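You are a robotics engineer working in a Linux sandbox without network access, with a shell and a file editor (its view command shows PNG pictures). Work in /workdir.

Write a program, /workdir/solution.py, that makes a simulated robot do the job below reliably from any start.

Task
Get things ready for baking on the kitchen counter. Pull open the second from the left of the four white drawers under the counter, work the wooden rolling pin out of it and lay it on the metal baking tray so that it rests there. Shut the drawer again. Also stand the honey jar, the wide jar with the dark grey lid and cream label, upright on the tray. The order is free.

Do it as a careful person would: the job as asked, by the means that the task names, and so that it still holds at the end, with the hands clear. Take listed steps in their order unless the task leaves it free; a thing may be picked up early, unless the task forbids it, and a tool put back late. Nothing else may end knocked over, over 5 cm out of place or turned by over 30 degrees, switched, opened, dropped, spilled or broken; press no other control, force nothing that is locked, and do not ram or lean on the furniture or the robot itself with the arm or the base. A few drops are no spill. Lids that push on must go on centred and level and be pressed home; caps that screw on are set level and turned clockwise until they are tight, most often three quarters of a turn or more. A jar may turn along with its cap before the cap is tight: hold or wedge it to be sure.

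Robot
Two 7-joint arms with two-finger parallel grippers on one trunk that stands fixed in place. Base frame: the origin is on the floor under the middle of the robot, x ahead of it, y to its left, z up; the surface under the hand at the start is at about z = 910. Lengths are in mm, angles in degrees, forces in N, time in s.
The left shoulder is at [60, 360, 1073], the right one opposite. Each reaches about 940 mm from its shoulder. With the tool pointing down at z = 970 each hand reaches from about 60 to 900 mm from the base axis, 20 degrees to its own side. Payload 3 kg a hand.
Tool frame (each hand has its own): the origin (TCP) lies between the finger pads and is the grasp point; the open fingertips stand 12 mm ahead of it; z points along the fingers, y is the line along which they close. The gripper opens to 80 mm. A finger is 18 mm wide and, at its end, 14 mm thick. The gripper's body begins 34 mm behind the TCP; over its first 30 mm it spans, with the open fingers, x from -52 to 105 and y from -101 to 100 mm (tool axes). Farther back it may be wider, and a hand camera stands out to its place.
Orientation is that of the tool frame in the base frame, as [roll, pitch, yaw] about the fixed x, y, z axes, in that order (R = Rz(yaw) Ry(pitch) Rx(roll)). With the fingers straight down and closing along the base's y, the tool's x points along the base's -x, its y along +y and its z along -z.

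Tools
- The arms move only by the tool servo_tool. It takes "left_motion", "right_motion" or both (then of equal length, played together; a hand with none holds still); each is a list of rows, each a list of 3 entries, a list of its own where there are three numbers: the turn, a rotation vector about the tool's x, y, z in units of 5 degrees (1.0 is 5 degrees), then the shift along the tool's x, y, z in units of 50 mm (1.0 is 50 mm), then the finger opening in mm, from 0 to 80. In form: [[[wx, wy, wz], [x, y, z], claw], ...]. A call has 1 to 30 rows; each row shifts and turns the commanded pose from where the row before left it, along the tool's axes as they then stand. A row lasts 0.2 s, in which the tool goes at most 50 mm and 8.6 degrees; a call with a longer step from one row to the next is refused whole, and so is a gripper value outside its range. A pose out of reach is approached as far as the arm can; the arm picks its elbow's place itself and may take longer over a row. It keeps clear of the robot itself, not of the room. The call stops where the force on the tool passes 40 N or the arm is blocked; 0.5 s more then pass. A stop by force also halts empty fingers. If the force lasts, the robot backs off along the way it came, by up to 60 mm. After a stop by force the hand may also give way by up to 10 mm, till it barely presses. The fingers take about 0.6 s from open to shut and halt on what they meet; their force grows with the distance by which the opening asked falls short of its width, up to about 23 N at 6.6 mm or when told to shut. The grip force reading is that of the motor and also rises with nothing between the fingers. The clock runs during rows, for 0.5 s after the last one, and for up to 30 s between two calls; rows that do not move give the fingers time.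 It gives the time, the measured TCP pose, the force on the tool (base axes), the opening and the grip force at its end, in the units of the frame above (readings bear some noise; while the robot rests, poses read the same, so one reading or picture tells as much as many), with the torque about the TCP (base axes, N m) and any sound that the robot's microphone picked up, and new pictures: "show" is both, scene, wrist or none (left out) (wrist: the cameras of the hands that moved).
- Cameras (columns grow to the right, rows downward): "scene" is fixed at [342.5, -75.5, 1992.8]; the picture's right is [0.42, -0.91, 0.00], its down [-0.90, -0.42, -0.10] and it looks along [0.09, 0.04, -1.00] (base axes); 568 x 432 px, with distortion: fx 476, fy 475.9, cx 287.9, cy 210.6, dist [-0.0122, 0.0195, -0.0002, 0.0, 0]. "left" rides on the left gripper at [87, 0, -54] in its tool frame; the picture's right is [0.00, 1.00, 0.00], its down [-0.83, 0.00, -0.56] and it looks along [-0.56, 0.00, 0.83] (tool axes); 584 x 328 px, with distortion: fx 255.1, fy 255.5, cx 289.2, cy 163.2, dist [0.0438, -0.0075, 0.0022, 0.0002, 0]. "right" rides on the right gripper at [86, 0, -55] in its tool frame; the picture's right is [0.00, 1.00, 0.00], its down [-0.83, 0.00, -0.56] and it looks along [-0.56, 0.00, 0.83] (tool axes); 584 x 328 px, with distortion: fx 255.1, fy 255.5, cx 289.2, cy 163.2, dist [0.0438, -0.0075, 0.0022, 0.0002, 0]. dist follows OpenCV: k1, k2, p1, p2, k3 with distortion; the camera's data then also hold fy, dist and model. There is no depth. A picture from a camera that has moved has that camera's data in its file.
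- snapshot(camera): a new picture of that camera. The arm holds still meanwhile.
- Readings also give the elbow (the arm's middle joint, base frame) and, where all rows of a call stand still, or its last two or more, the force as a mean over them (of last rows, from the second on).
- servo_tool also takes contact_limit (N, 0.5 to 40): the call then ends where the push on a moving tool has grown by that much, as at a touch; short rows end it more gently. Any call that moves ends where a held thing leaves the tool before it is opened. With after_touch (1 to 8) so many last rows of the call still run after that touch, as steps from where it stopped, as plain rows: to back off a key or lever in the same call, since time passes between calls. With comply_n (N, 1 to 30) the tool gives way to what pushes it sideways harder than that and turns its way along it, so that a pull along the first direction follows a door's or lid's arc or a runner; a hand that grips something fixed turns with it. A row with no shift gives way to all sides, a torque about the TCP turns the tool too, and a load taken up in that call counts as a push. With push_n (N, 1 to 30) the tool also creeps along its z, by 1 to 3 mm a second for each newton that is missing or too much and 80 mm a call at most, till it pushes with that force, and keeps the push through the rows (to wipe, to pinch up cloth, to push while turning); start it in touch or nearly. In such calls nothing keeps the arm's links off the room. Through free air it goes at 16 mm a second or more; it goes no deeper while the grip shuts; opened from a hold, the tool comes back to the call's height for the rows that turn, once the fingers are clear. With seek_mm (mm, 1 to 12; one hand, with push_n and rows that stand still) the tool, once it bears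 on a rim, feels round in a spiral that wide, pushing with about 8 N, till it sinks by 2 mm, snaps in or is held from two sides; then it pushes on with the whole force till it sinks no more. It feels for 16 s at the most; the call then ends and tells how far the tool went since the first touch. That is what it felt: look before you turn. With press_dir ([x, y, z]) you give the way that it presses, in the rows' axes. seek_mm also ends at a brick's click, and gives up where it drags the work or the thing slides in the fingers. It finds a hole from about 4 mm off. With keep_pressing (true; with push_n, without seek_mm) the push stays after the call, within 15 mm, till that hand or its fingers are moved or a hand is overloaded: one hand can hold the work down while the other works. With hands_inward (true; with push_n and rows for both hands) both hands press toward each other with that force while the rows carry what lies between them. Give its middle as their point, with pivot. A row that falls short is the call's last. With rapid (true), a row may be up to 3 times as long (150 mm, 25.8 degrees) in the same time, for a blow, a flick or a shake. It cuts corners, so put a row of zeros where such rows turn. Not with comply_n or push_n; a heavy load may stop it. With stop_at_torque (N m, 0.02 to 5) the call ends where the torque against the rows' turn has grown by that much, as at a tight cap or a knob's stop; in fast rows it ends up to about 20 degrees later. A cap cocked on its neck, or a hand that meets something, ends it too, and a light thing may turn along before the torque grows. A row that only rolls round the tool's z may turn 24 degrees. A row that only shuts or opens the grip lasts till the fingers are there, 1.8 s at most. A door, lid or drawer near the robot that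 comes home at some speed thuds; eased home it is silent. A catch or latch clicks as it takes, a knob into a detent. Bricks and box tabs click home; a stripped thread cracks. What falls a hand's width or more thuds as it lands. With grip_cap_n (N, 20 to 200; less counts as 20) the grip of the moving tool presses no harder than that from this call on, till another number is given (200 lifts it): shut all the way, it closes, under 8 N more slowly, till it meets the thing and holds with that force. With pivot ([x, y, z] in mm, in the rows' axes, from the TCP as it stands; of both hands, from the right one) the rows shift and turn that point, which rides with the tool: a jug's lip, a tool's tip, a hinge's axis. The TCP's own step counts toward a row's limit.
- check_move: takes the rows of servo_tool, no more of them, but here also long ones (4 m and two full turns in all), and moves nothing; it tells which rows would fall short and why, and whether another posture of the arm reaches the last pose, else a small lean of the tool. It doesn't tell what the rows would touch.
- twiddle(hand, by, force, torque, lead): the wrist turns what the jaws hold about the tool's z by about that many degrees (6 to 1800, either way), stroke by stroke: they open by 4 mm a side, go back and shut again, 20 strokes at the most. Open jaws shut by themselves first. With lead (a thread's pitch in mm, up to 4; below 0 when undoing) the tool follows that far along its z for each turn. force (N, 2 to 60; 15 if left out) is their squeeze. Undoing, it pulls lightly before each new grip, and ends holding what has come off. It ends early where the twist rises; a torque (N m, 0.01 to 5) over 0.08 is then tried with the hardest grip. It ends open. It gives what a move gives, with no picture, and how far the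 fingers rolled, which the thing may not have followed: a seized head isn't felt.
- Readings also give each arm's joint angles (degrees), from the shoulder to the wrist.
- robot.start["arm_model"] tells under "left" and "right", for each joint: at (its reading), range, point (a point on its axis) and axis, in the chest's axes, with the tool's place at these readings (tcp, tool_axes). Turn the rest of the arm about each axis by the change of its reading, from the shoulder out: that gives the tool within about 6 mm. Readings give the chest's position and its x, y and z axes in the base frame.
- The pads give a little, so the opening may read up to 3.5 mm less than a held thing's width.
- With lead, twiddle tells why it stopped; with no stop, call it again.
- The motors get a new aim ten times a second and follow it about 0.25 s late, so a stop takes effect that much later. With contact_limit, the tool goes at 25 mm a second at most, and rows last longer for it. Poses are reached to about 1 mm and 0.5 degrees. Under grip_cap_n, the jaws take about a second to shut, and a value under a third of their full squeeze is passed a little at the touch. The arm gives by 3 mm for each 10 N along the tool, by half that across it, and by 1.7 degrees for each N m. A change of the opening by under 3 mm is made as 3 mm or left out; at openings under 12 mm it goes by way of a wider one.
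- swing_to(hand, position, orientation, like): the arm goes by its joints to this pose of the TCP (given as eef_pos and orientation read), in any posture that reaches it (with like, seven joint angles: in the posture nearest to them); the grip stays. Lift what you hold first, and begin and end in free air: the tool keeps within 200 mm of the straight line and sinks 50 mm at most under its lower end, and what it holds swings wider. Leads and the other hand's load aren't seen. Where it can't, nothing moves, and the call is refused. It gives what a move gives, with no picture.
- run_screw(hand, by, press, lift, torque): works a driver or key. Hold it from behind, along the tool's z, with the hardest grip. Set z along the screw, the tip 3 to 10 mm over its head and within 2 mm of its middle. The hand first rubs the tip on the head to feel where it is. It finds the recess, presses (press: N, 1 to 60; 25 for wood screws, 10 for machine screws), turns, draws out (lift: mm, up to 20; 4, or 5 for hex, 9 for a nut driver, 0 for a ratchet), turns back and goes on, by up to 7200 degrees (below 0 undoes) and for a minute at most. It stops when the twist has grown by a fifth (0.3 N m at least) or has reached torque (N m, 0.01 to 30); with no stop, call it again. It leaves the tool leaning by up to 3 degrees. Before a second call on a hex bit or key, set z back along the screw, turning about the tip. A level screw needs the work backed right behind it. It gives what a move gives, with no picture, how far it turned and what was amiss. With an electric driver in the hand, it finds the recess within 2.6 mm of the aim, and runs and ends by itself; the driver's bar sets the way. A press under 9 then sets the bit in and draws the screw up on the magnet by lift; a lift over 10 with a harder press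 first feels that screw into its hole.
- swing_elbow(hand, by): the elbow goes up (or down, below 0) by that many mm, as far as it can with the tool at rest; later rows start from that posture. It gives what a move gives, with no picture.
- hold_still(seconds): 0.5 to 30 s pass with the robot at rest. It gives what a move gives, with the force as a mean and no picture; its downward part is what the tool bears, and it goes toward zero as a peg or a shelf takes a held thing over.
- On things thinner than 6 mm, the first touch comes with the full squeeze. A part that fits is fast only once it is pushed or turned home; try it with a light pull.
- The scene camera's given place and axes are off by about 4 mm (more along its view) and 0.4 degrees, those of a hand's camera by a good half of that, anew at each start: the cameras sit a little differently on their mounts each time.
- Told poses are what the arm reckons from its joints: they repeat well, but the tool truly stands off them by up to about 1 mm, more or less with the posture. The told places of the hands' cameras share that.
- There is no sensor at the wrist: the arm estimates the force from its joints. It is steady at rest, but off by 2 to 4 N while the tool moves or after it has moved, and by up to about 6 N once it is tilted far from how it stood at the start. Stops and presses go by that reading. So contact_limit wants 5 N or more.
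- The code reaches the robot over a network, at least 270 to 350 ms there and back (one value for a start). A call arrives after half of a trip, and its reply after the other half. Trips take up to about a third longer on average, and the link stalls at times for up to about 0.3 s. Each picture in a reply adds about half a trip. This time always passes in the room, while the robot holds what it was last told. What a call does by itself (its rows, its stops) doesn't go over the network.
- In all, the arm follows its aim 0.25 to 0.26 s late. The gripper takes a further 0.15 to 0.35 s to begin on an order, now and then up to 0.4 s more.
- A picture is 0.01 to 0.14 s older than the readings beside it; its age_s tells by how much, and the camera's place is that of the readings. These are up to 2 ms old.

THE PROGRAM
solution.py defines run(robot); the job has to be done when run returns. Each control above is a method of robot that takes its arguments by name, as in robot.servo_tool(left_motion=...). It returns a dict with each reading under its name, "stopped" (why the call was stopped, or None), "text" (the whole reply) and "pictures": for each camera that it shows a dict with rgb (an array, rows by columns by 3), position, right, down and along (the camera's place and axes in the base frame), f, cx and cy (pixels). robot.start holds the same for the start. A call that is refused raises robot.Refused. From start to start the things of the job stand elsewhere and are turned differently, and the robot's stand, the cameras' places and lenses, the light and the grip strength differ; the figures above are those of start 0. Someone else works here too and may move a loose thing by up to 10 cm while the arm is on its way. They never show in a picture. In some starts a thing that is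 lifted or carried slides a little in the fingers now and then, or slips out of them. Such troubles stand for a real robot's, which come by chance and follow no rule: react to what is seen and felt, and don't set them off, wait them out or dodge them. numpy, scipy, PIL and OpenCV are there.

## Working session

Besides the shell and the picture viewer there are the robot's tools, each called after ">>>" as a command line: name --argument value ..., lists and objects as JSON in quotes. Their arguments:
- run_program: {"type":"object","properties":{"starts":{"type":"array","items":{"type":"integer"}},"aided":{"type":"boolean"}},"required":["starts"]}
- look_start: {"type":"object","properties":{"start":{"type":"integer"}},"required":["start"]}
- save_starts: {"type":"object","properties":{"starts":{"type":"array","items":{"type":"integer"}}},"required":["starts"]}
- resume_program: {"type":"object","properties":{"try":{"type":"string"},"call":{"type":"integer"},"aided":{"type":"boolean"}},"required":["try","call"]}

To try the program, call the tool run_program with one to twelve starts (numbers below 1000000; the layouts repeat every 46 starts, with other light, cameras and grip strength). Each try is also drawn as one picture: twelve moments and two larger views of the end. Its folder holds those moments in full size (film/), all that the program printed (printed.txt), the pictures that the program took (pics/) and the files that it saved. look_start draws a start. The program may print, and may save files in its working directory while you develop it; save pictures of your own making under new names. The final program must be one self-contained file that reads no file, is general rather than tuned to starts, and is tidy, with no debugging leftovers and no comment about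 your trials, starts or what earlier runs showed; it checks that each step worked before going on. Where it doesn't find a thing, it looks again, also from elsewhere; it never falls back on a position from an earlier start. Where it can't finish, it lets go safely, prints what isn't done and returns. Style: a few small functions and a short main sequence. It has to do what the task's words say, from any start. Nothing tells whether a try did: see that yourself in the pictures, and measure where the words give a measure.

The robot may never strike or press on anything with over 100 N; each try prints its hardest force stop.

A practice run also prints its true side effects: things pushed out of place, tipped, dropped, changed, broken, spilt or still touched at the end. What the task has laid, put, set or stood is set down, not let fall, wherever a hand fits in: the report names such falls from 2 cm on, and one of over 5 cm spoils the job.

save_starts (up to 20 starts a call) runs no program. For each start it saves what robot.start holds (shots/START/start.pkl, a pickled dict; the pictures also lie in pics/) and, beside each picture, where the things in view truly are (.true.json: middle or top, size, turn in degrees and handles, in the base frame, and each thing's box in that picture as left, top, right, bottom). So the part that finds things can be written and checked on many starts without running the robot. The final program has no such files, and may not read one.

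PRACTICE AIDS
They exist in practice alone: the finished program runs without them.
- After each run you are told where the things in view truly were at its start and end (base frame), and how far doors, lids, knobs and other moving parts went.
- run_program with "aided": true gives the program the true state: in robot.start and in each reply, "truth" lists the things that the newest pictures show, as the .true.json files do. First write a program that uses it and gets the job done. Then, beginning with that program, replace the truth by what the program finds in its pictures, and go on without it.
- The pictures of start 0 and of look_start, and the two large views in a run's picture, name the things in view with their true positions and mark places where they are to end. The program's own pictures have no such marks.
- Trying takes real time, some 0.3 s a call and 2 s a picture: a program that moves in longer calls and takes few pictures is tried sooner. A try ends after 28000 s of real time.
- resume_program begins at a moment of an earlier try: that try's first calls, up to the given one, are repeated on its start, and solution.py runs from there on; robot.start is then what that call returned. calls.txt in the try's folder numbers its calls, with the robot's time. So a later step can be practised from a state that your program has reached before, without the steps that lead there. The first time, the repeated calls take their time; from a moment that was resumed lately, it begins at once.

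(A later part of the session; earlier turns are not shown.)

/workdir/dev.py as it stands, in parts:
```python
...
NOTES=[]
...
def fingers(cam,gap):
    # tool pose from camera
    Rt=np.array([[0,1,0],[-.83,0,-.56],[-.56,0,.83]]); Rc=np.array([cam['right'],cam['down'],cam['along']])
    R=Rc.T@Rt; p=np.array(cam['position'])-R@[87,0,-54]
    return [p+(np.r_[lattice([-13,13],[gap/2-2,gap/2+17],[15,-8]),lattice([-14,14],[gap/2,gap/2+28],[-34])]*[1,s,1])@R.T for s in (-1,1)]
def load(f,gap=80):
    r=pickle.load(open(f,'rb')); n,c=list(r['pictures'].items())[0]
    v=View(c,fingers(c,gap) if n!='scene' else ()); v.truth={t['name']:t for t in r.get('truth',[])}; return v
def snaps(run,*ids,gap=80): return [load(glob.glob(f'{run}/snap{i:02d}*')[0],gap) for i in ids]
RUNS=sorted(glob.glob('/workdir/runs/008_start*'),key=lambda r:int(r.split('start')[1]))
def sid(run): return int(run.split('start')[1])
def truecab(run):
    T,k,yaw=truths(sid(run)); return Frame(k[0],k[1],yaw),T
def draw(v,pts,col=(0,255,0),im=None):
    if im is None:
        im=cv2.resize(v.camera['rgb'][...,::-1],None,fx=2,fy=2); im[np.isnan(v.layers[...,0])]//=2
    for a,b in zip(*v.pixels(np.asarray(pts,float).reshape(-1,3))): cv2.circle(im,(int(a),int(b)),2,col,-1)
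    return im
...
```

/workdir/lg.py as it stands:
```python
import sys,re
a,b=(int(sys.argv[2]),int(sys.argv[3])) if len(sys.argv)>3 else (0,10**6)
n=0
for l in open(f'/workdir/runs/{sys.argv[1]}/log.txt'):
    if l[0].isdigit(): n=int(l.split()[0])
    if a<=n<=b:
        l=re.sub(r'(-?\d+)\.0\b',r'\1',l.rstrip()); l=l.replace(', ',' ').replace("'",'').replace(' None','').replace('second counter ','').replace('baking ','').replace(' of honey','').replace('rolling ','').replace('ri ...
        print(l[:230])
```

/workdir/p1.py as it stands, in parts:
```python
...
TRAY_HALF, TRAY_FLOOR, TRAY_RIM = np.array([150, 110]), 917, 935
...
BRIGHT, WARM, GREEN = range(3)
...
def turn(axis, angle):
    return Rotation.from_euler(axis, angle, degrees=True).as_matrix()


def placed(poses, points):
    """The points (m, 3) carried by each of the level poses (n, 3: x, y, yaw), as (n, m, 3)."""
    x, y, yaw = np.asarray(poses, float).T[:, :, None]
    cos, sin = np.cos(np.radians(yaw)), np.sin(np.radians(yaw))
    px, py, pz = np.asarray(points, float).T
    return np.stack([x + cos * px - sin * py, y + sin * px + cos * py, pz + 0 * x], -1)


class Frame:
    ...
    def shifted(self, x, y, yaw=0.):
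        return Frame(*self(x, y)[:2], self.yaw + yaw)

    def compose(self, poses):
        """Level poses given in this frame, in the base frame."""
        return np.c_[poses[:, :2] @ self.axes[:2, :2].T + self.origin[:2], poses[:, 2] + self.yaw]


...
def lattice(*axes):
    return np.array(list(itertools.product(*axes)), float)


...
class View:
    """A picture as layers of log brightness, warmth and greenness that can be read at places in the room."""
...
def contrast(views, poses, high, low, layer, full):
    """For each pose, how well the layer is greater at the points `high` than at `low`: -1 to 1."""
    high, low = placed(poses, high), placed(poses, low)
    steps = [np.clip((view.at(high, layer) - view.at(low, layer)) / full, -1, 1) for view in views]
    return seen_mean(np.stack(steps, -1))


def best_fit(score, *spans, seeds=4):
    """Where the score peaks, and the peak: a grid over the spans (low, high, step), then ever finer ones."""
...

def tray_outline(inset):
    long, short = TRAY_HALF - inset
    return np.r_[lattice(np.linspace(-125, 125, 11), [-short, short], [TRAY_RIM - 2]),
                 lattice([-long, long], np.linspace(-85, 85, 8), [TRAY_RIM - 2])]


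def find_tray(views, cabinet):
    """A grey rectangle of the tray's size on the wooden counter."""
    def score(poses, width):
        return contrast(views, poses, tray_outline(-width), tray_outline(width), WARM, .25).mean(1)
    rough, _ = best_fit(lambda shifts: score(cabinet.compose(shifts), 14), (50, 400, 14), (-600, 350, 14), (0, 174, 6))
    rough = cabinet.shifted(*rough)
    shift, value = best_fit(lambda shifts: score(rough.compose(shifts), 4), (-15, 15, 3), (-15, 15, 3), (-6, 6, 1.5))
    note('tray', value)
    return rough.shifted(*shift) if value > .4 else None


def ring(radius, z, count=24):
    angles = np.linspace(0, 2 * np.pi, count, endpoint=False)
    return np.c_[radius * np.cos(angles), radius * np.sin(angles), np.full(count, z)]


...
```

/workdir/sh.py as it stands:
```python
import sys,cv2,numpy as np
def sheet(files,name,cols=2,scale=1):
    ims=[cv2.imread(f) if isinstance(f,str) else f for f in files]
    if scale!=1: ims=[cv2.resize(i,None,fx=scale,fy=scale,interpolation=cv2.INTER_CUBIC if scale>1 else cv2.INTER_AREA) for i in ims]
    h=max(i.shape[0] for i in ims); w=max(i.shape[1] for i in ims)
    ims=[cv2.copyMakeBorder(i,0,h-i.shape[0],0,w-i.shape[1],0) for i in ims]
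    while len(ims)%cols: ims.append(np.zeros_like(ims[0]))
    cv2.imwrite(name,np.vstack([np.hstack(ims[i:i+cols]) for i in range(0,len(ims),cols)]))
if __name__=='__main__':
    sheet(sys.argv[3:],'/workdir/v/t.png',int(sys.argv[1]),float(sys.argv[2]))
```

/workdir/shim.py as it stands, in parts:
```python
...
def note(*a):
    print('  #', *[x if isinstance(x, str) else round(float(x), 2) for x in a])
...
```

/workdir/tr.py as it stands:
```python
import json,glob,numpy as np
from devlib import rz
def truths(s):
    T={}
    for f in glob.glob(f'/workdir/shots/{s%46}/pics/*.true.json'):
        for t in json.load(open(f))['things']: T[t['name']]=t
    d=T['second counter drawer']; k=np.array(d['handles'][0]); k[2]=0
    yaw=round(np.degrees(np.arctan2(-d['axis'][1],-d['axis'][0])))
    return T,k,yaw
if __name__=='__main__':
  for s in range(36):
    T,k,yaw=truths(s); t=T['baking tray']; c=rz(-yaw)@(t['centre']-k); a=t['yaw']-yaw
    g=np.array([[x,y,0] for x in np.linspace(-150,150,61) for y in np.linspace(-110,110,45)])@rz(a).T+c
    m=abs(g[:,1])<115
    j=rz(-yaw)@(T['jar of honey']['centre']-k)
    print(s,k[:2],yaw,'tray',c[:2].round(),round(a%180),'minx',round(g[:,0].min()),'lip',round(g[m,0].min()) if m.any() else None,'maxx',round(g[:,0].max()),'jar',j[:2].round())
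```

View /workdir/runs/009_start4/film.png

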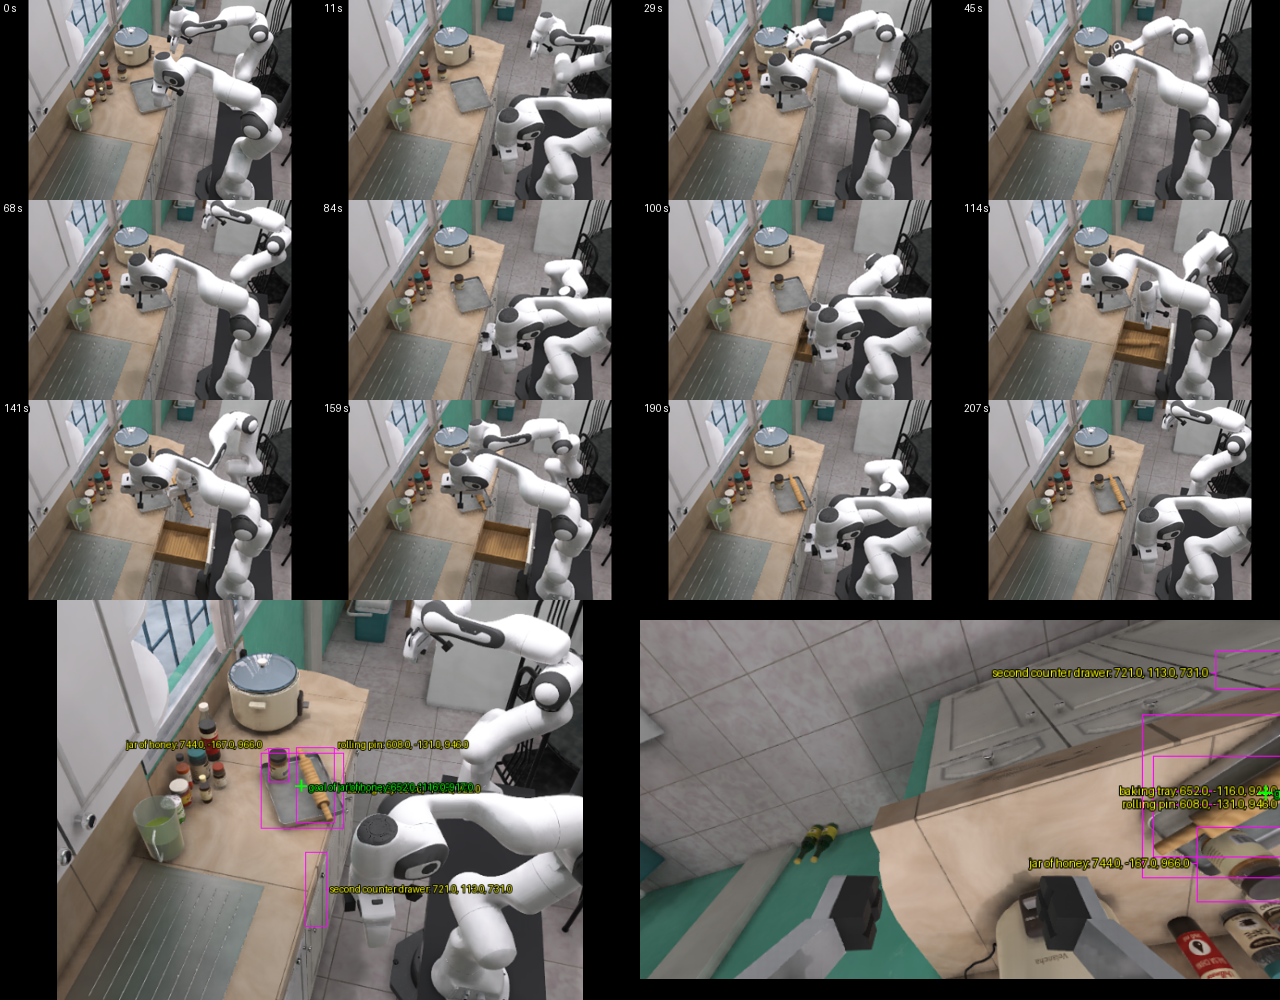

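```bash
cd /workdir && ls runs/009_start4/pics | tr '\n' ' '; df -h . | tail -1; nproc; grep -n snap runs/009_start4/log.txt | cut -c1-50; head -c 600 runs/009_start4/calls.txt; python lg.py 009_start4 50 100
```

```text
000_left.json 000_left.png 000_right.json 000_right.png 000_scene.json 000_scene.png 003_right.json 003_right.png 005_left.json 005_left.png 011_right.json 011_right.png 014_right.json 014_right.png 016_right.json 016_right.png 021_right.json 021_right.png 024_right.json 024_right.png 032_left.json 032_left.png 033_right.json 033_right.png 038_right.json 038_right.png 048_right.json 048_right.png 065_right.json 065_right.png 070_right.json 070_right.png 072_right.json 072_right.png 084_left.json 084_left.png 085_right.json 085_right.png 092_left.json 092_left.png 093_right.json 093_right.png 103_right.json 103_right.png /dev/vda        252G  1.9G   80G   3% /
2
3:3 snap right locate_cabinet:431 ('second counter
4:4 snap left locate_cabinet:431 ('second counter 
10:9 snap right survey:452 ('second counter drawer
12:11 snap right survey:452 ('second counter drawe
14:13 snap right survey:452 ('second counter drawe
20:16 snap right follow_jar:511 ('second counter d
24:19 snap right follow_jar:511 ('second counter d
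31:25 snap left tray_has_moved:470 ('second counte
32:26 snap right tray_has_moved:470 ('second count
37:30 snap right follow_jar:511 ('second counter d
45:37 snap right slide_by_knob:612 ('second counte
57:49 snap right slide_by_edge:647 ('second counte
62:53 snap right see_pin_in_drawer:691 ('second co
64:55 snap right see_pin_in_drawer:691 ('second co
74:64 snap left tray_has_moved:470 ('second counte
75:65 snap right tray_has_moved:470 ('second count
82:71 snap left lay_pin:796 ('second counter drawe
83:72 snap right lay_pin:796 ('second counter draw
90:79 snap right slide_by_edge:647 ('second counte
1 2.5 s servo_tool
2 4.9 s servo_tool
3 5.2 s snapshot
4 5.7 s snapshot
5 9.3 s swing_to
6 11.0 s servo_tool
7 12.0 s servo_tool
8 14.8 s servo_tool
9 15.2 s snapshot
10 16.8 s servo_tool
11 17.2 s snapshot
12 19.4 s servo_tool
13 19.7 s snapshot
14 24.0 s servo_tool
15 29.3 s swing_to
16 29.7 s snapshot
17 30.2 s check_move
18 33.3 s servo_tool
19 33.6 s snapshot
20 37.9 s servo_tool
21 40.2 s servo_tool
22 42.5 s servo_tool
23 42.8 s check_move
24 45.3 s servo_tool
25 45.6 s snapshot
26 46.1 s snapshot
27 52.6 s servo_tool
28 54.0 s servo_tool
29 56.2 s servo_tool
30 56.6 s snapshot
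31 59.9 51 L aim:387 112.2 [577 269.3 1320.4] [179.9 14.3 100.7] F [1.7 1 0.1] gap 79.9
52 R see_pin_in_drawer:690 113.7 [338.1 113.8 1000.1] [180 -10.5 179.6] F [-0.1 0.8 -0.1] gap 66
53 snap R see_pin_in_drawer:691 (drawer [370 112 731] 351.3) (pin [439 103 724] -78 21) (tray [652 -116 922] -58 0) (jar [744 -167 966] 131 0)
54 R see_pin_in_drawer:690 115.6 [337.7 111.7 890.3] [-180 0.3 179.5] F [1.3 0 0.2] gap 66
55 snap R see_pin_in_drawer:691 (drawer [370 112 731] 351.3) (pin [439 103 724] -78 21) (tray [652 -116 922] -58 0) (jar [744 -167 966] 131 0)
  # pin 273.8 -9.72 724 11.61 0 0.85
56 R take_pin:726 119 [436.4 105.5 758.2] [-175.9 -0.1 -168.5] F [1.7 -0.7 -0.8] gap 66
57 R take_pin:728 121.6 [436.3 102.6 725.6] [-175.9 -0.1 -168.5] F [0.3 0 -0.8] gap 66
58 R [grip:353 take_pin:729] 123.8 [436.4 102.6 725.7] [-175.9 -0.1 -168.4] F [0.4 0.1 -0.6] gap 45.4
59 R take_pin:732 126.8 [401.8 112.6 728] [-179.9 0 179.6] F [0.6 0.3 -4.2] gap 45.4
60 R lay_pin:783 133.6 [352.6 113.1 834] [179.8 -10.2 179.8] F [0.5 0.9 -4.7] gap 45.4
61 R lay_pin:783 136.6 [318.6 113.1 839] [179.8 -10.2 179.8] F [0.9 0.9 -4.6] gap 45.4
62 R lay_pin:784 140.8 [425.5 -78.2 992.3] [-179.8 0.3 120.9] F [2 1.3 -3.6] gap 45.4
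63 R lay_pin:787 143.6 [608.1 -127.7 991.2] [180 -0.3 121.3] F [0.9 0.6 -3.6] gap 45.4
64 snap L tray_has_moved:470 (drawer [370 112 731] 351.3) (pin [609 -130 989] -148 17) (tray [652 -116 922] -58 0) (jar [744 -167 966] 131 0)
65 snap R tray_has_moved:470 (drawer [370 112 731] 351.3) (pin [609 -130 989] -148 17) (tray [652 -116 922] -58 0) (jar [744 -167 966] 131 0)
  # tray 0.19
66 R set_down:553 151.2 [608 -127.6 947.7] [-179.8 0.2 121.3] F [0.6 0.3 -3] gap 45.4 stopped in row 26 (R hand): the force on the tool changed by as much as was asked; the commanded pose now lies on the rows line as far along as 
67 R [grip:353 lay_pin:792] 152.8 [608.3 -127.4 947.8] [-179.9 0.2 121.1] F [0.7 0.1 0.5] gap 58.3
68 R lay_pin:794 154.9 [607.7 -127.8 988] [-179.9 0.2 121] F [1.2 0 -0.3] gap 58.3
69 R withdraw:371 157.1 [608.1 -127.4 1118.5] [-179.9 0.2 121.1] F [1.4 0.3 -1.2] gap 58.3
70 R withdraw:372 158.3 [607.6 -126.9 1199.7] [-179.9 0.2 121] F [2 0.6 -0.5] gap 58.3
71 snap L lay_pin:796 (drawer [370 112 731] 351.3) (pin [608 -131 946] -149 9) (tray [652 -116 922] -59 0) (jar [744 -167 966] 131 0)
72 snap R lay_pin:796 (drawer [370 112 731] 351.3) (pin [608 -131 946] -149 9) (tray [652 -116 922] -59 0) (jar [744 -167 966] 131 0)
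  # pin on tray 7.5 45 942 0.36 0 1.01
74 swing L [swing:358 park:377] 163.3 [330.9 520.2 1250.5] [179.9 0.2 -160] F [-1.6 -0.3 1.4] gap 79.9
75 R slide_by_edge:643 168.5 [163.6 114.1 851] [180 0 179.5] F [0.9 0.5 -0.5] gap 0
76 R slide_by_edge:644 171 [162.8 114.4 814.3] [180 0 179.9] F [0.9 0.3 -0.4] gap 0
77 R slide_by_edge:645 176 [412.5 112 814.2] [-179.9 0 179.9] F [0.1 0.8 -0.7] gap 0
78 R slide_by_edge:646 178 [394.2 113.4 930] [180 0 179.4] F [1.2 0.7 -0.6] gap 0
79 snap R slide_by_edge:647 (drawer [603 112 731] 118) (pin [608 -131 946] -149 9) (tray [652 -116 922] -59 0) (jar [744 -167 966] 131 0)
  # opening 119 0.95
  # knob R 15
81 R slide_by_knob:610 182.3 [388.2 124.5 800.7] [-153.4 55 -157.9] F [3.5 -1.4 -1.3] gap 55.7
82 R slide_by_knob:614 185 [397.7 112.4 759.7] [-153.3 54.9 -157.6] F [3.3 -0.3 -0.5] gap 55.7
83 R [grip:353 slide_by_knob:615] 186.6 [397.6 112.4 759.8] [-153.3 54.9 -157.6] F [3.2 -0.4 -0.4] gap 25.4
84 R slide_by_knob:620 189.7 [498.6 112.3 760] [-153.4 54.7 -157.9] F [3 2.8 0] gap 25.4
85 R slide_by_knob:621 192.7 [515.8 112.4 759.9] [-153.2 55.1 -157.6] F [1.6 -1.1 -1] gap 25.4 stopped in row 10 (R hand): the force on the tool changed by as much as was asked; the commanded pose now lies on the rows line as far 
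86 R [grip:353 slide_by_knob:624] 194.4 [516 112.4 760.4] [-153.2 55.1 -158.2] F [2.4 0.5 -0.7] gap 56.4
87 R slide_by_knob:626 196.6 [423.3 123.3 800.7] [-153.4 55.1 -157.6] F [3.9 -0.9 -1.7] gap 56.4
88 R slide_by_knob:627 199.1 [421.3 112.9 1139.6] [-179.9 0 179.6] F [1.9 0.2 -1] gap 56.4
89 R withdraw:371 200.7 [421.4 113.1 1200] [-179.8 0 179.5] F [0.9 1.6 -1.5] gap 56.4
90 R withdraw:372 201.7 [421.6 113.1 1199.9] [-179.8 0 179.5] F [0.9 1.5 -1.5] gap 56.4
91 swing R [swing:358 park:377] 206.4 [329.8 -519.7 1250.1] [-180 0.1 160] F [1 0.4 -0.7] gap 56.4
```

```bash
cd /workdir && P=runs/009_start4/pics; python sh.py 2 1 $P/032_left.png $P/033_right.png $P/084_left.png $P/085_right.png $P/092_left.png $P/093_right.png; cat $P/084_left.json | head -c 900
```

```text
{"position": [559.1, 363.9, 1350.9], "right": [0.9824, 0.1868, 0.0031], "down": [0.1217, -0.6526, 0.7479], "along": [0.1417, -0.7344, -0.6638], "f": 255.1, "cx": 289.2, "cy": 163.2, "fy": 255.5, "dist": [0.0438, -0.0075, 0.0022, 0.0002, 0], "model": "radial", "age_s": 0.025}
```

View /workdir/v/t.png

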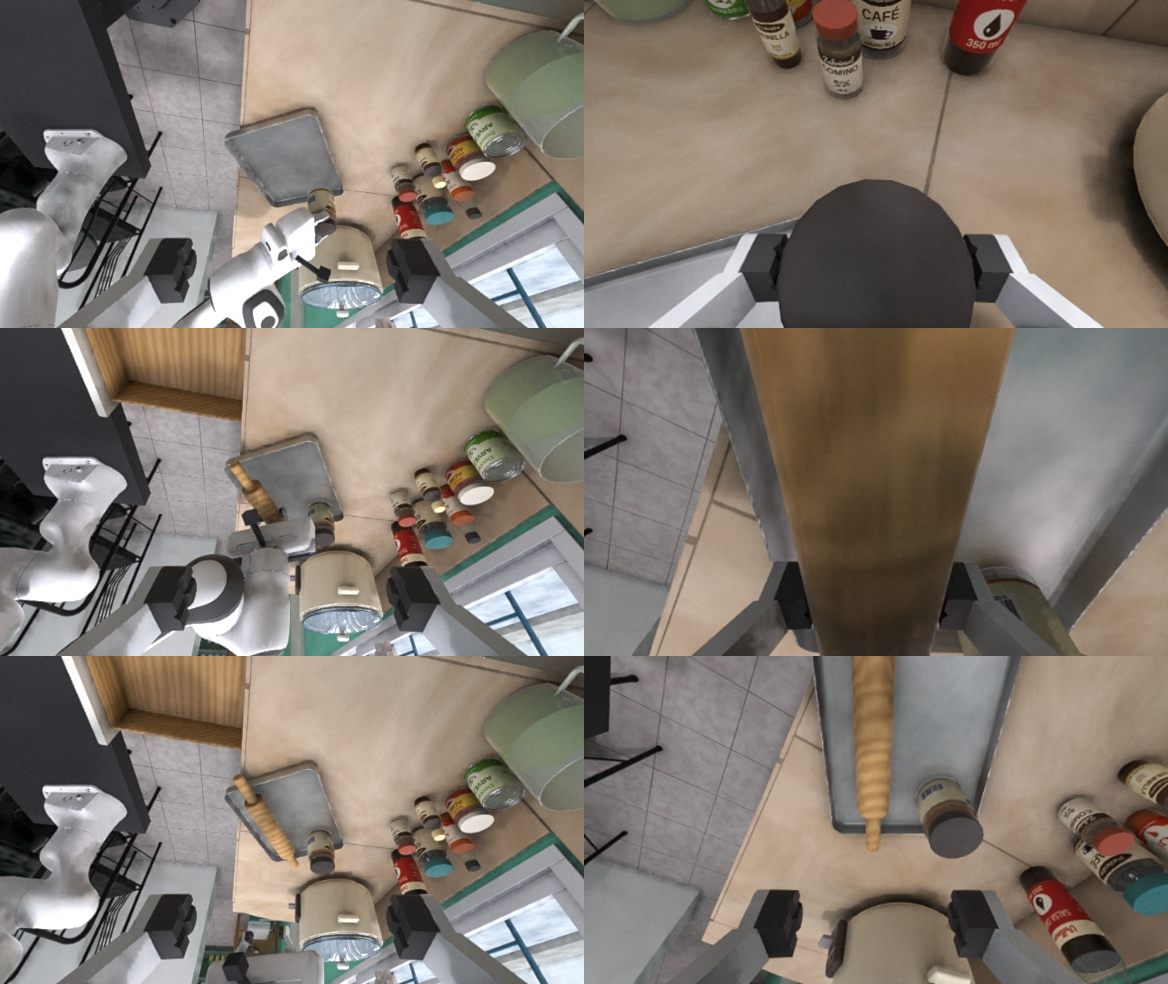

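```bash
cd /workdir && cat >> dev.py <<'EOF'
import json, re, os
def pic(run, name, gap=80):
    f=f'/workdir/runs/{run}/pics/{name}'
    c=json.load(open(f+'.json')); c['rgb']=cv2.imread(f+'.png')[...,::-1].copy()
    return View(c, fingers(c,gap) if 'scene' not in name else ())
def picnames(run):
    """my call number -> framework picture name"""
    names=sorted(os.path.basename(f)[:-4] for f in glob.glob(f'/workdir/runs/{run}/pics/*.png') if not os.path.basename(f).startswith('000'))
    calls=[int(l.split()[0]) for l in open(f'/workdir/runs/{run}/log.txt') if re.match(r'\d+ snap',l)]
    return dict(zip(calls,names))
def call(run,n,gap=80): return pic(run,picnames(run)[n],gap)
EOF
cat > pv.py <<'EOF'
import sys
from dev import *
from sh import sheet
run=sys.argv[1]; names=picnames(run)
sheet([f'/workdir/runs/{run}/pics/{names[int(n)]}.png' for n in sys.argv[4:]],'/workdir/v/t.png',int(sys.argv[2]),float(sys.argv[3]))
EOF
cat > t12.py <<'EOF'
from dev import *
import time
cab,T=truecab('009_start4')
for n in (25,64,71):
    t0=time.time(); t=find_tray([call('009_start4',n)],cab); print(n,NOTES[-1],t and (t.origin,t.yaw%180-180),time.time()-t0)
EOF
python t12.py
```

```text
25 ('tray', 0.5) (array([ 653. , -115.1,    0. ]), np.float64(-59.22)) 0.3191373348236084
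64 ('tray', 0.32) None 0.24691319465637207
71 ('tray', 0.42) (array([ 653.1, -116.2,    0. ]), np.float64(-58.485)) 0.2243795394897461
```

```bash
cd /workdir && python - <<'EOF'
s=open('p1.py').read()
a=s.index('def tray_outline'); b=s.index('def ring(')
s=s[:a]+'''def tray_outline(inset, z):
    long, short = TRAY_HALF - inset
    return np.r_[lattice(np.linspace(-125, 125, 11), [-short, short], [z]), lattice([-long, long], np.linspace(-85, 85, 8), [z])]


def find_tray(views, cabinet):
    """A grey rectangle of the tray's size, at its rim or its foot, against the wooden counter; None if unseen."""
    def score(poses, width):
        rim, foot = [contrast(views, poses, tray_outline(-width, z), tray_outline(width, z), WARM, .25) for z in (TRAY_RIM - 2, TRAY_FLOOR)]
        return np.maximum(rim, foot).mean(1)
    rough, _ = best_fit(lambda shifts: score(cabinet.compose(shifts), 14), (50, 400, 14), (-600, 350, 14), (0, 174, 6))
    rough = cabinet.shifted(*rough)
    shift, value = best_fit(lambda shifts: score(rough.compose(shifts), 4), (-15, 15, 3), (-15, 15, 3), (-6, 6, 1.5))
    note('tray', value)
    return rough.shifted(*shift) if value > .35 else None


'''+s[b:]
open('p1.py','w').write(s)
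EOF
python t12.py; cat t6.py | head -30
```

```text
25 ('tray', 0.5) (array([ 657.4, -127.2,    0. ]), np.float64(-58.650000000000006)) 0.5756909847259521
64 ('tray', 0.29) None 0.4755098819732666
71 ('tray', 0.48) (array([ 658.2, -125.9,    0. ]), np.float64(-59.655)) 0.47503089904785156
from dev import *
import time,warnings; warnings.simplefilter('ignore')
for run in RUNS:
    K,T=truecab(run); NOTES.clear(); t0=time.time(); j=np.array(T['jar of honey']['centre'])[:2]
    e=lambda p: None if p is None else (p-j)@K.axes[:2,:2]
    out=[e(find_jar(snaps(run,*ids),K)) for ids in ((2,3),(3,4),(2,3,4),(3,))]+[e(find_jar(snaps(run,i),K,j+[40,30])) for i in (6,7)]
    c=[find_cooker(snaps(run,*ids),K) for ids in ((3,),(3,4))]
    print(sid(run),*out,*[None if x is None else K.local([*x,0])[:2].round() for x in c],[n[1] for n in NOTES],round(time.time()-t0,1))
```

```bash
cd /workdir && python - <<'EOF'
s=open('p1.py').read()
a=s.index('def tray_outline'); b=s.index('def ring(')
s=s[:a]+'''def tray_outline(inset):
    long, short = TRAY_HALF - inset
    return np.r_[lattice(np.linspace(-125, 125, 11), [-short, short], [TRAY_RIM - 2]),
                 lattice([-long, long], np.linspace(-85, 85, 8), [TRAY_RIM - 2])]


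def find_tray(views, cabinet):
    """A grey rectangle of the tray's size on the wooden counter; None if there is none."""
    def score(poses, width):
        return contrast(views, poses, tray_outline(-width), tray_outline(width), WARM, .25).mean(1)
    rough, _ = best_fit(lambda shifts: score(cabinet.compose(shifts), 14), (50, 400, 14), (-600, 350, 14), (0, 174, 6))
    rough = cabinet.shifted(*rough)
    shift, value = best_fit(lambda shifts: score(rough.compose(shifts), 4), (-15, 15, 3), (-15, 15, 3), (-6, 6, 1.5))
    note('tray', value)
    return rough.shifted(*shift) if value > .4 else None


'''+s[b:]
open('p1.py','w').write(s)
EOF
cat > t13.py <<'EOF'
from dev import *
from sh import sheet
np.set_printoptions(precision=2)
ims=[]
for n in (25,64):
    v=call('009_start4',n); P=np.array([[652,-116,-58.5]])
    im=draw(v,placed(P,tray_outline(-4))); im=draw(v,placed(P,tray_outline(4)),(0,0,255),im)
    w=np.nan_to_num(v.layers[...,1]); w=cv2.cvtColor(np.clip(w*300+100,0,255).astype(np.uint8),cv2.COLOR_GRAY2BGR)
    ims+= [im[180:500,400:740],w[180:500,400:740]]
    for k in (4,8,14): print(n,k,contrast([v],P,tray_outline(-k),tray_outline(k),WARM,.25).mean())
sheet(ims,'v/t.png',4,1)
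EOF
python t13.py
```

```text
25 4 0.4780283538918746
25 8 0.6876436346455624
25 14 0.7431762406700536
64 4 0.1802051741825907
64 8 0.1737473638434159
64 14 0.1096166027219672
```

View /workdir/v/t.png

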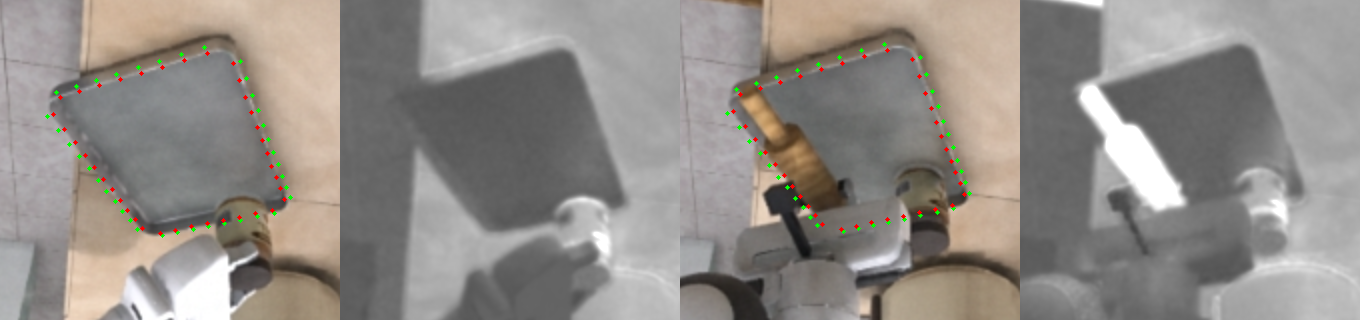

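```bash
cd /workdir && python - <<'EOF'
s=open('p1.py').read()
s=s.replace("return contrast(views, poses, tray_outline(-width), tray_outline(width), WARM, .25).mean(1)","return contrast(views, poses, tray_outline(-width), tray_outline(width), WARM, .25).clip(0).mean(1)")
s=s.replace("score(rough.compose(shifts), 4), (-15","score(rough.compose(shifts), 5), (-15").replace("return rough.shifted(*shift) if value > .4 else None","return rough.shifted(*shift) if value > .3 else None")
open('p1.py','w').write(s)
EOF
python t12.py; cat > t14.py <<'EOF'
from dev import *
import warnings; warnings.simplefilter('ignore')
for run in RUNS:
    K,T=truecab(run); NOTES.clear(); t=T['baking tray']; out=[]
    for ids in ((2,),(3,),(4,),(0,1)):
        f=find_tray(snaps(run,*ids),K)
        out.append(None if f is None else (*((f.origin-t['centre'])[:2]).round().tolist(),round((f.yaw-t['yaw']+90)%180-90,1),NOTES[-1][1]))
    print(sid(run),*out)
EOF
python t14.py | sed 's/np.float64//g'
```

```text
25 ('tray', 0.58) (array([ 652.7, -116.2,    0. ]), np.float64(-58.66499999999999)) 0.28024840354919434
64 ('tray', 0.39) (array([701.5, -85.5,   0. ]), np.float64(-56.205)) 0.2722184658050537
71 ('tray', 0.5) (array([ 654.1, -114.8,    0. ]), np.float64(-58.845)) 0.27431488037109375
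3 (-2.0, -2.0, (-0.4), 0.92) (-2.0, -1.0, (0.2), 0.53) (-2.0, -3.0, (-0.2), 0.38) (-0.0, 3.0, (1.9), 0.43)
4 (-0.0, -1.0, (-0.7), 0.9) (-0.0, -0.0, (-0.5), 0.51) (1.0, 1.0, (-1.2), 0.47) (-1.0, -1.0, (-1.1), 0.49)
6 (-4.0, -1.0, (-0.1), 0.94) (-4.0, -2.0, (0.9), 0.6) (-4.0, -2.0, (0.3), 0.42) (3.0, 2.0, (-0.8), 0.32)
9 (-2.0, -2.0, (-0.3), 0.8) (-2.0, 0.0, (-0.7), 0.44) (-4.0, -0.0, (-0.4), 0.42) (-16.0, 1.0, (-0.6), 0.56)
10 (-5.0, 2.0, (-0.2), 0.89) (-2.0, 2.0, (-0.3), 0.51) (1.0, -1.0, (-1.5), 0.67) (-7.0, -3.0, (-0.1), 0.46)
15 (5.0, -2.0, (-0.8), 0.82) (5.0, -0.0, (-0.6), 0.47) (4.0, 3.0, (-0.6), 0.43) (4.0, -4.0, (0.5), 0.37)
17 (-2.0, -0.0, (-0.2), 0.89) (-0.0, -2.0, (1.3), 0.5) (-1.0, -3.0, (1.3), 0.39) (-2.0, -2.0, (0.4), 0.78)
26 (2.0, 4.0, (0.3), 0.95) (1.0, 4.0, (0.6), 0.55) (152.0, -64.0, (0.3), 0.41) (1.0, 5.0, (0.5), 0.5)
28 (0.0, -4.0, (-0.1), 0.89) (-1.0, -3.0, (-0.1), 0.54) (-22.0, -60.0, (89.9), 0.4) (-3.0, -2.0, (-0.7), 0.46)
29 (-4.0, -0.0, (0.5), 0.85) (-4.0, -1.0, (0.3), 0.56) (-5.0, -4.0, (0.5), 0.5) (-12.0, 2.0, (-0.3), 0.51)
33 (3.0, -3.0, (-0.5), 0.86) (3.0, -1.0, (-0.7), 0.49) (58.0, 2.0, (89.1), 0.36) (-4.0, 7.0, (-1.6), 0.73)
47 (0.0, -2.0, (0.1), 0.95) (-0.0, -1.0, (0.1), 0.58) (0.0, -0.0, (0.4), 0.67) (4.0, -5.0, (-0.1), 0.36)
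```

```bash
cd /workdir && sed -i 's/WARM, .25).clip(0).mean(1)/WARM, .25).mean(1)/' p1.py && cat > t12.py <<'EOF'
from dev import *
cab,T=truecab('009_start4')
def tool(heading, tilt=0., spin=0.): return turn('z', heading) @ turn('y', -tilt) @ np.diag([-1., 1., -1.]) @ turn('z', spin)
v=call('009_start4',64); p=np.array([608.1,-127.7,991.2]); R=Rotation.from_euler('xyz',[180,0,121.3],degrees=True).as_matrix()
boxes=[p+b@R.T for b in (lattice([-55,110],[-105,105],[-30,-260]),lattice([-190,190],[-28,28],[-28,28]))]
v=View(v.camera,fingers(v.camera,80)+boxes)
t=find_tray([v],cab); print(NOTES[-1],t and (t.origin,t.yaw%180-180))
cv2.imwrite('v/t.png',draw(v,placed([[652,-116,-58.5]],tray_outline(0)))[100:600,300:900])
EOF
python t12.py;  python t14.py | sed 's/np.float64//g'
```

```text
('tray', 0.3) (array([ 652.6, -116. ,    0. ]), np.float64(-58.31999999999999))
3 (-2.0, -2.0, (-0.4), 0.92) (-2.0, -1.0, (0.2), 0.53) (-2.0, -3.0, (-0.2), 0.38) (-0.0, 3.0, (1.9), 0.43)
4 (-0.0, -1.0, (-0.7), 0.9) (-0.0, -0.0, (-0.5), 0.51) (1.0, 1.0, (-1.2), 0.47) (-1.0, -1.0, (-1.1), 0.49)
6 (-4.0, -1.0, (-0.1), 0.94) (-4.0, -2.0, (0.9), 0.6) (-4.0, -2.0, (0.3), 0.42) (3.0, 2.0, (-0.8), 0.32)
9 (-2.0, -2.0, (-0.3), 0.8) (-2.0, 0.0, (-0.7), 0.44) (-4.0, -0.0, (-0.4), 0.42) (-16.0, 1.0, (-0.6), 0.56)
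10 (-5.0, 2.0, (-0.2), 0.89) (-2.0, 2.0, (-0.3), 0.51) (1.0, -1.0, (-1.5), 0.67) (-7.0, -3.0, (-0.1), 0.46)
15 (5.0, -2.0, (-0.8), 0.82) (5.0, -0.0, (-0.6), 0.47) (4.0, 3.0, (-0.6), 0.43) (4.0, -4.0, (0.5), 0.37)
17 (-2.0, -0.0, (-0.2), 0.89) (-0.0, -2.0, (1.3), 0.5) (-1.0, -3.0, (1.3), 0.39) (-2.0, -2.0, (0.4), 0.78)
26 (2.0, 4.0, (0.3), 0.95) (1.0, 4.0, (0.6), 0.55) (1.0, 5.0, (-0.3), 0.44) (1.0, 5.0, (0.5), 0.5)
28 (0.0, -4.0, (-0.1), 0.89) (-1.0, -3.0, (-0.1), 0.54) (-22.0, -60.0, (89.9), 0.4) (-3.0, -2.0, (-0.7), 0.46)
29 (-4.0, -0.0, (0.5), 0.85) (-4.0, -1.0, (0.3), 0.56) (-5.0, -4.0, (0.5), 0.5) (-12.0, 2.0, (-0.3), 0.51)
33 (3.0, -3.0, (-0.5), 0.86) (3.0, -1.0, (-0.7), 0.49) (2.0, -1.0, (-0.5), 0.36) (-4.0, 7.0, (-1.6), 0.73)
47 (0.0, -2.0, (0.1), 0.95) (-0.0, -1.0, (0.1), 0.58) (0.0, -0.0, (0.4), 0.67) (4.0, -5.0, (-0.1), 0.36)
```

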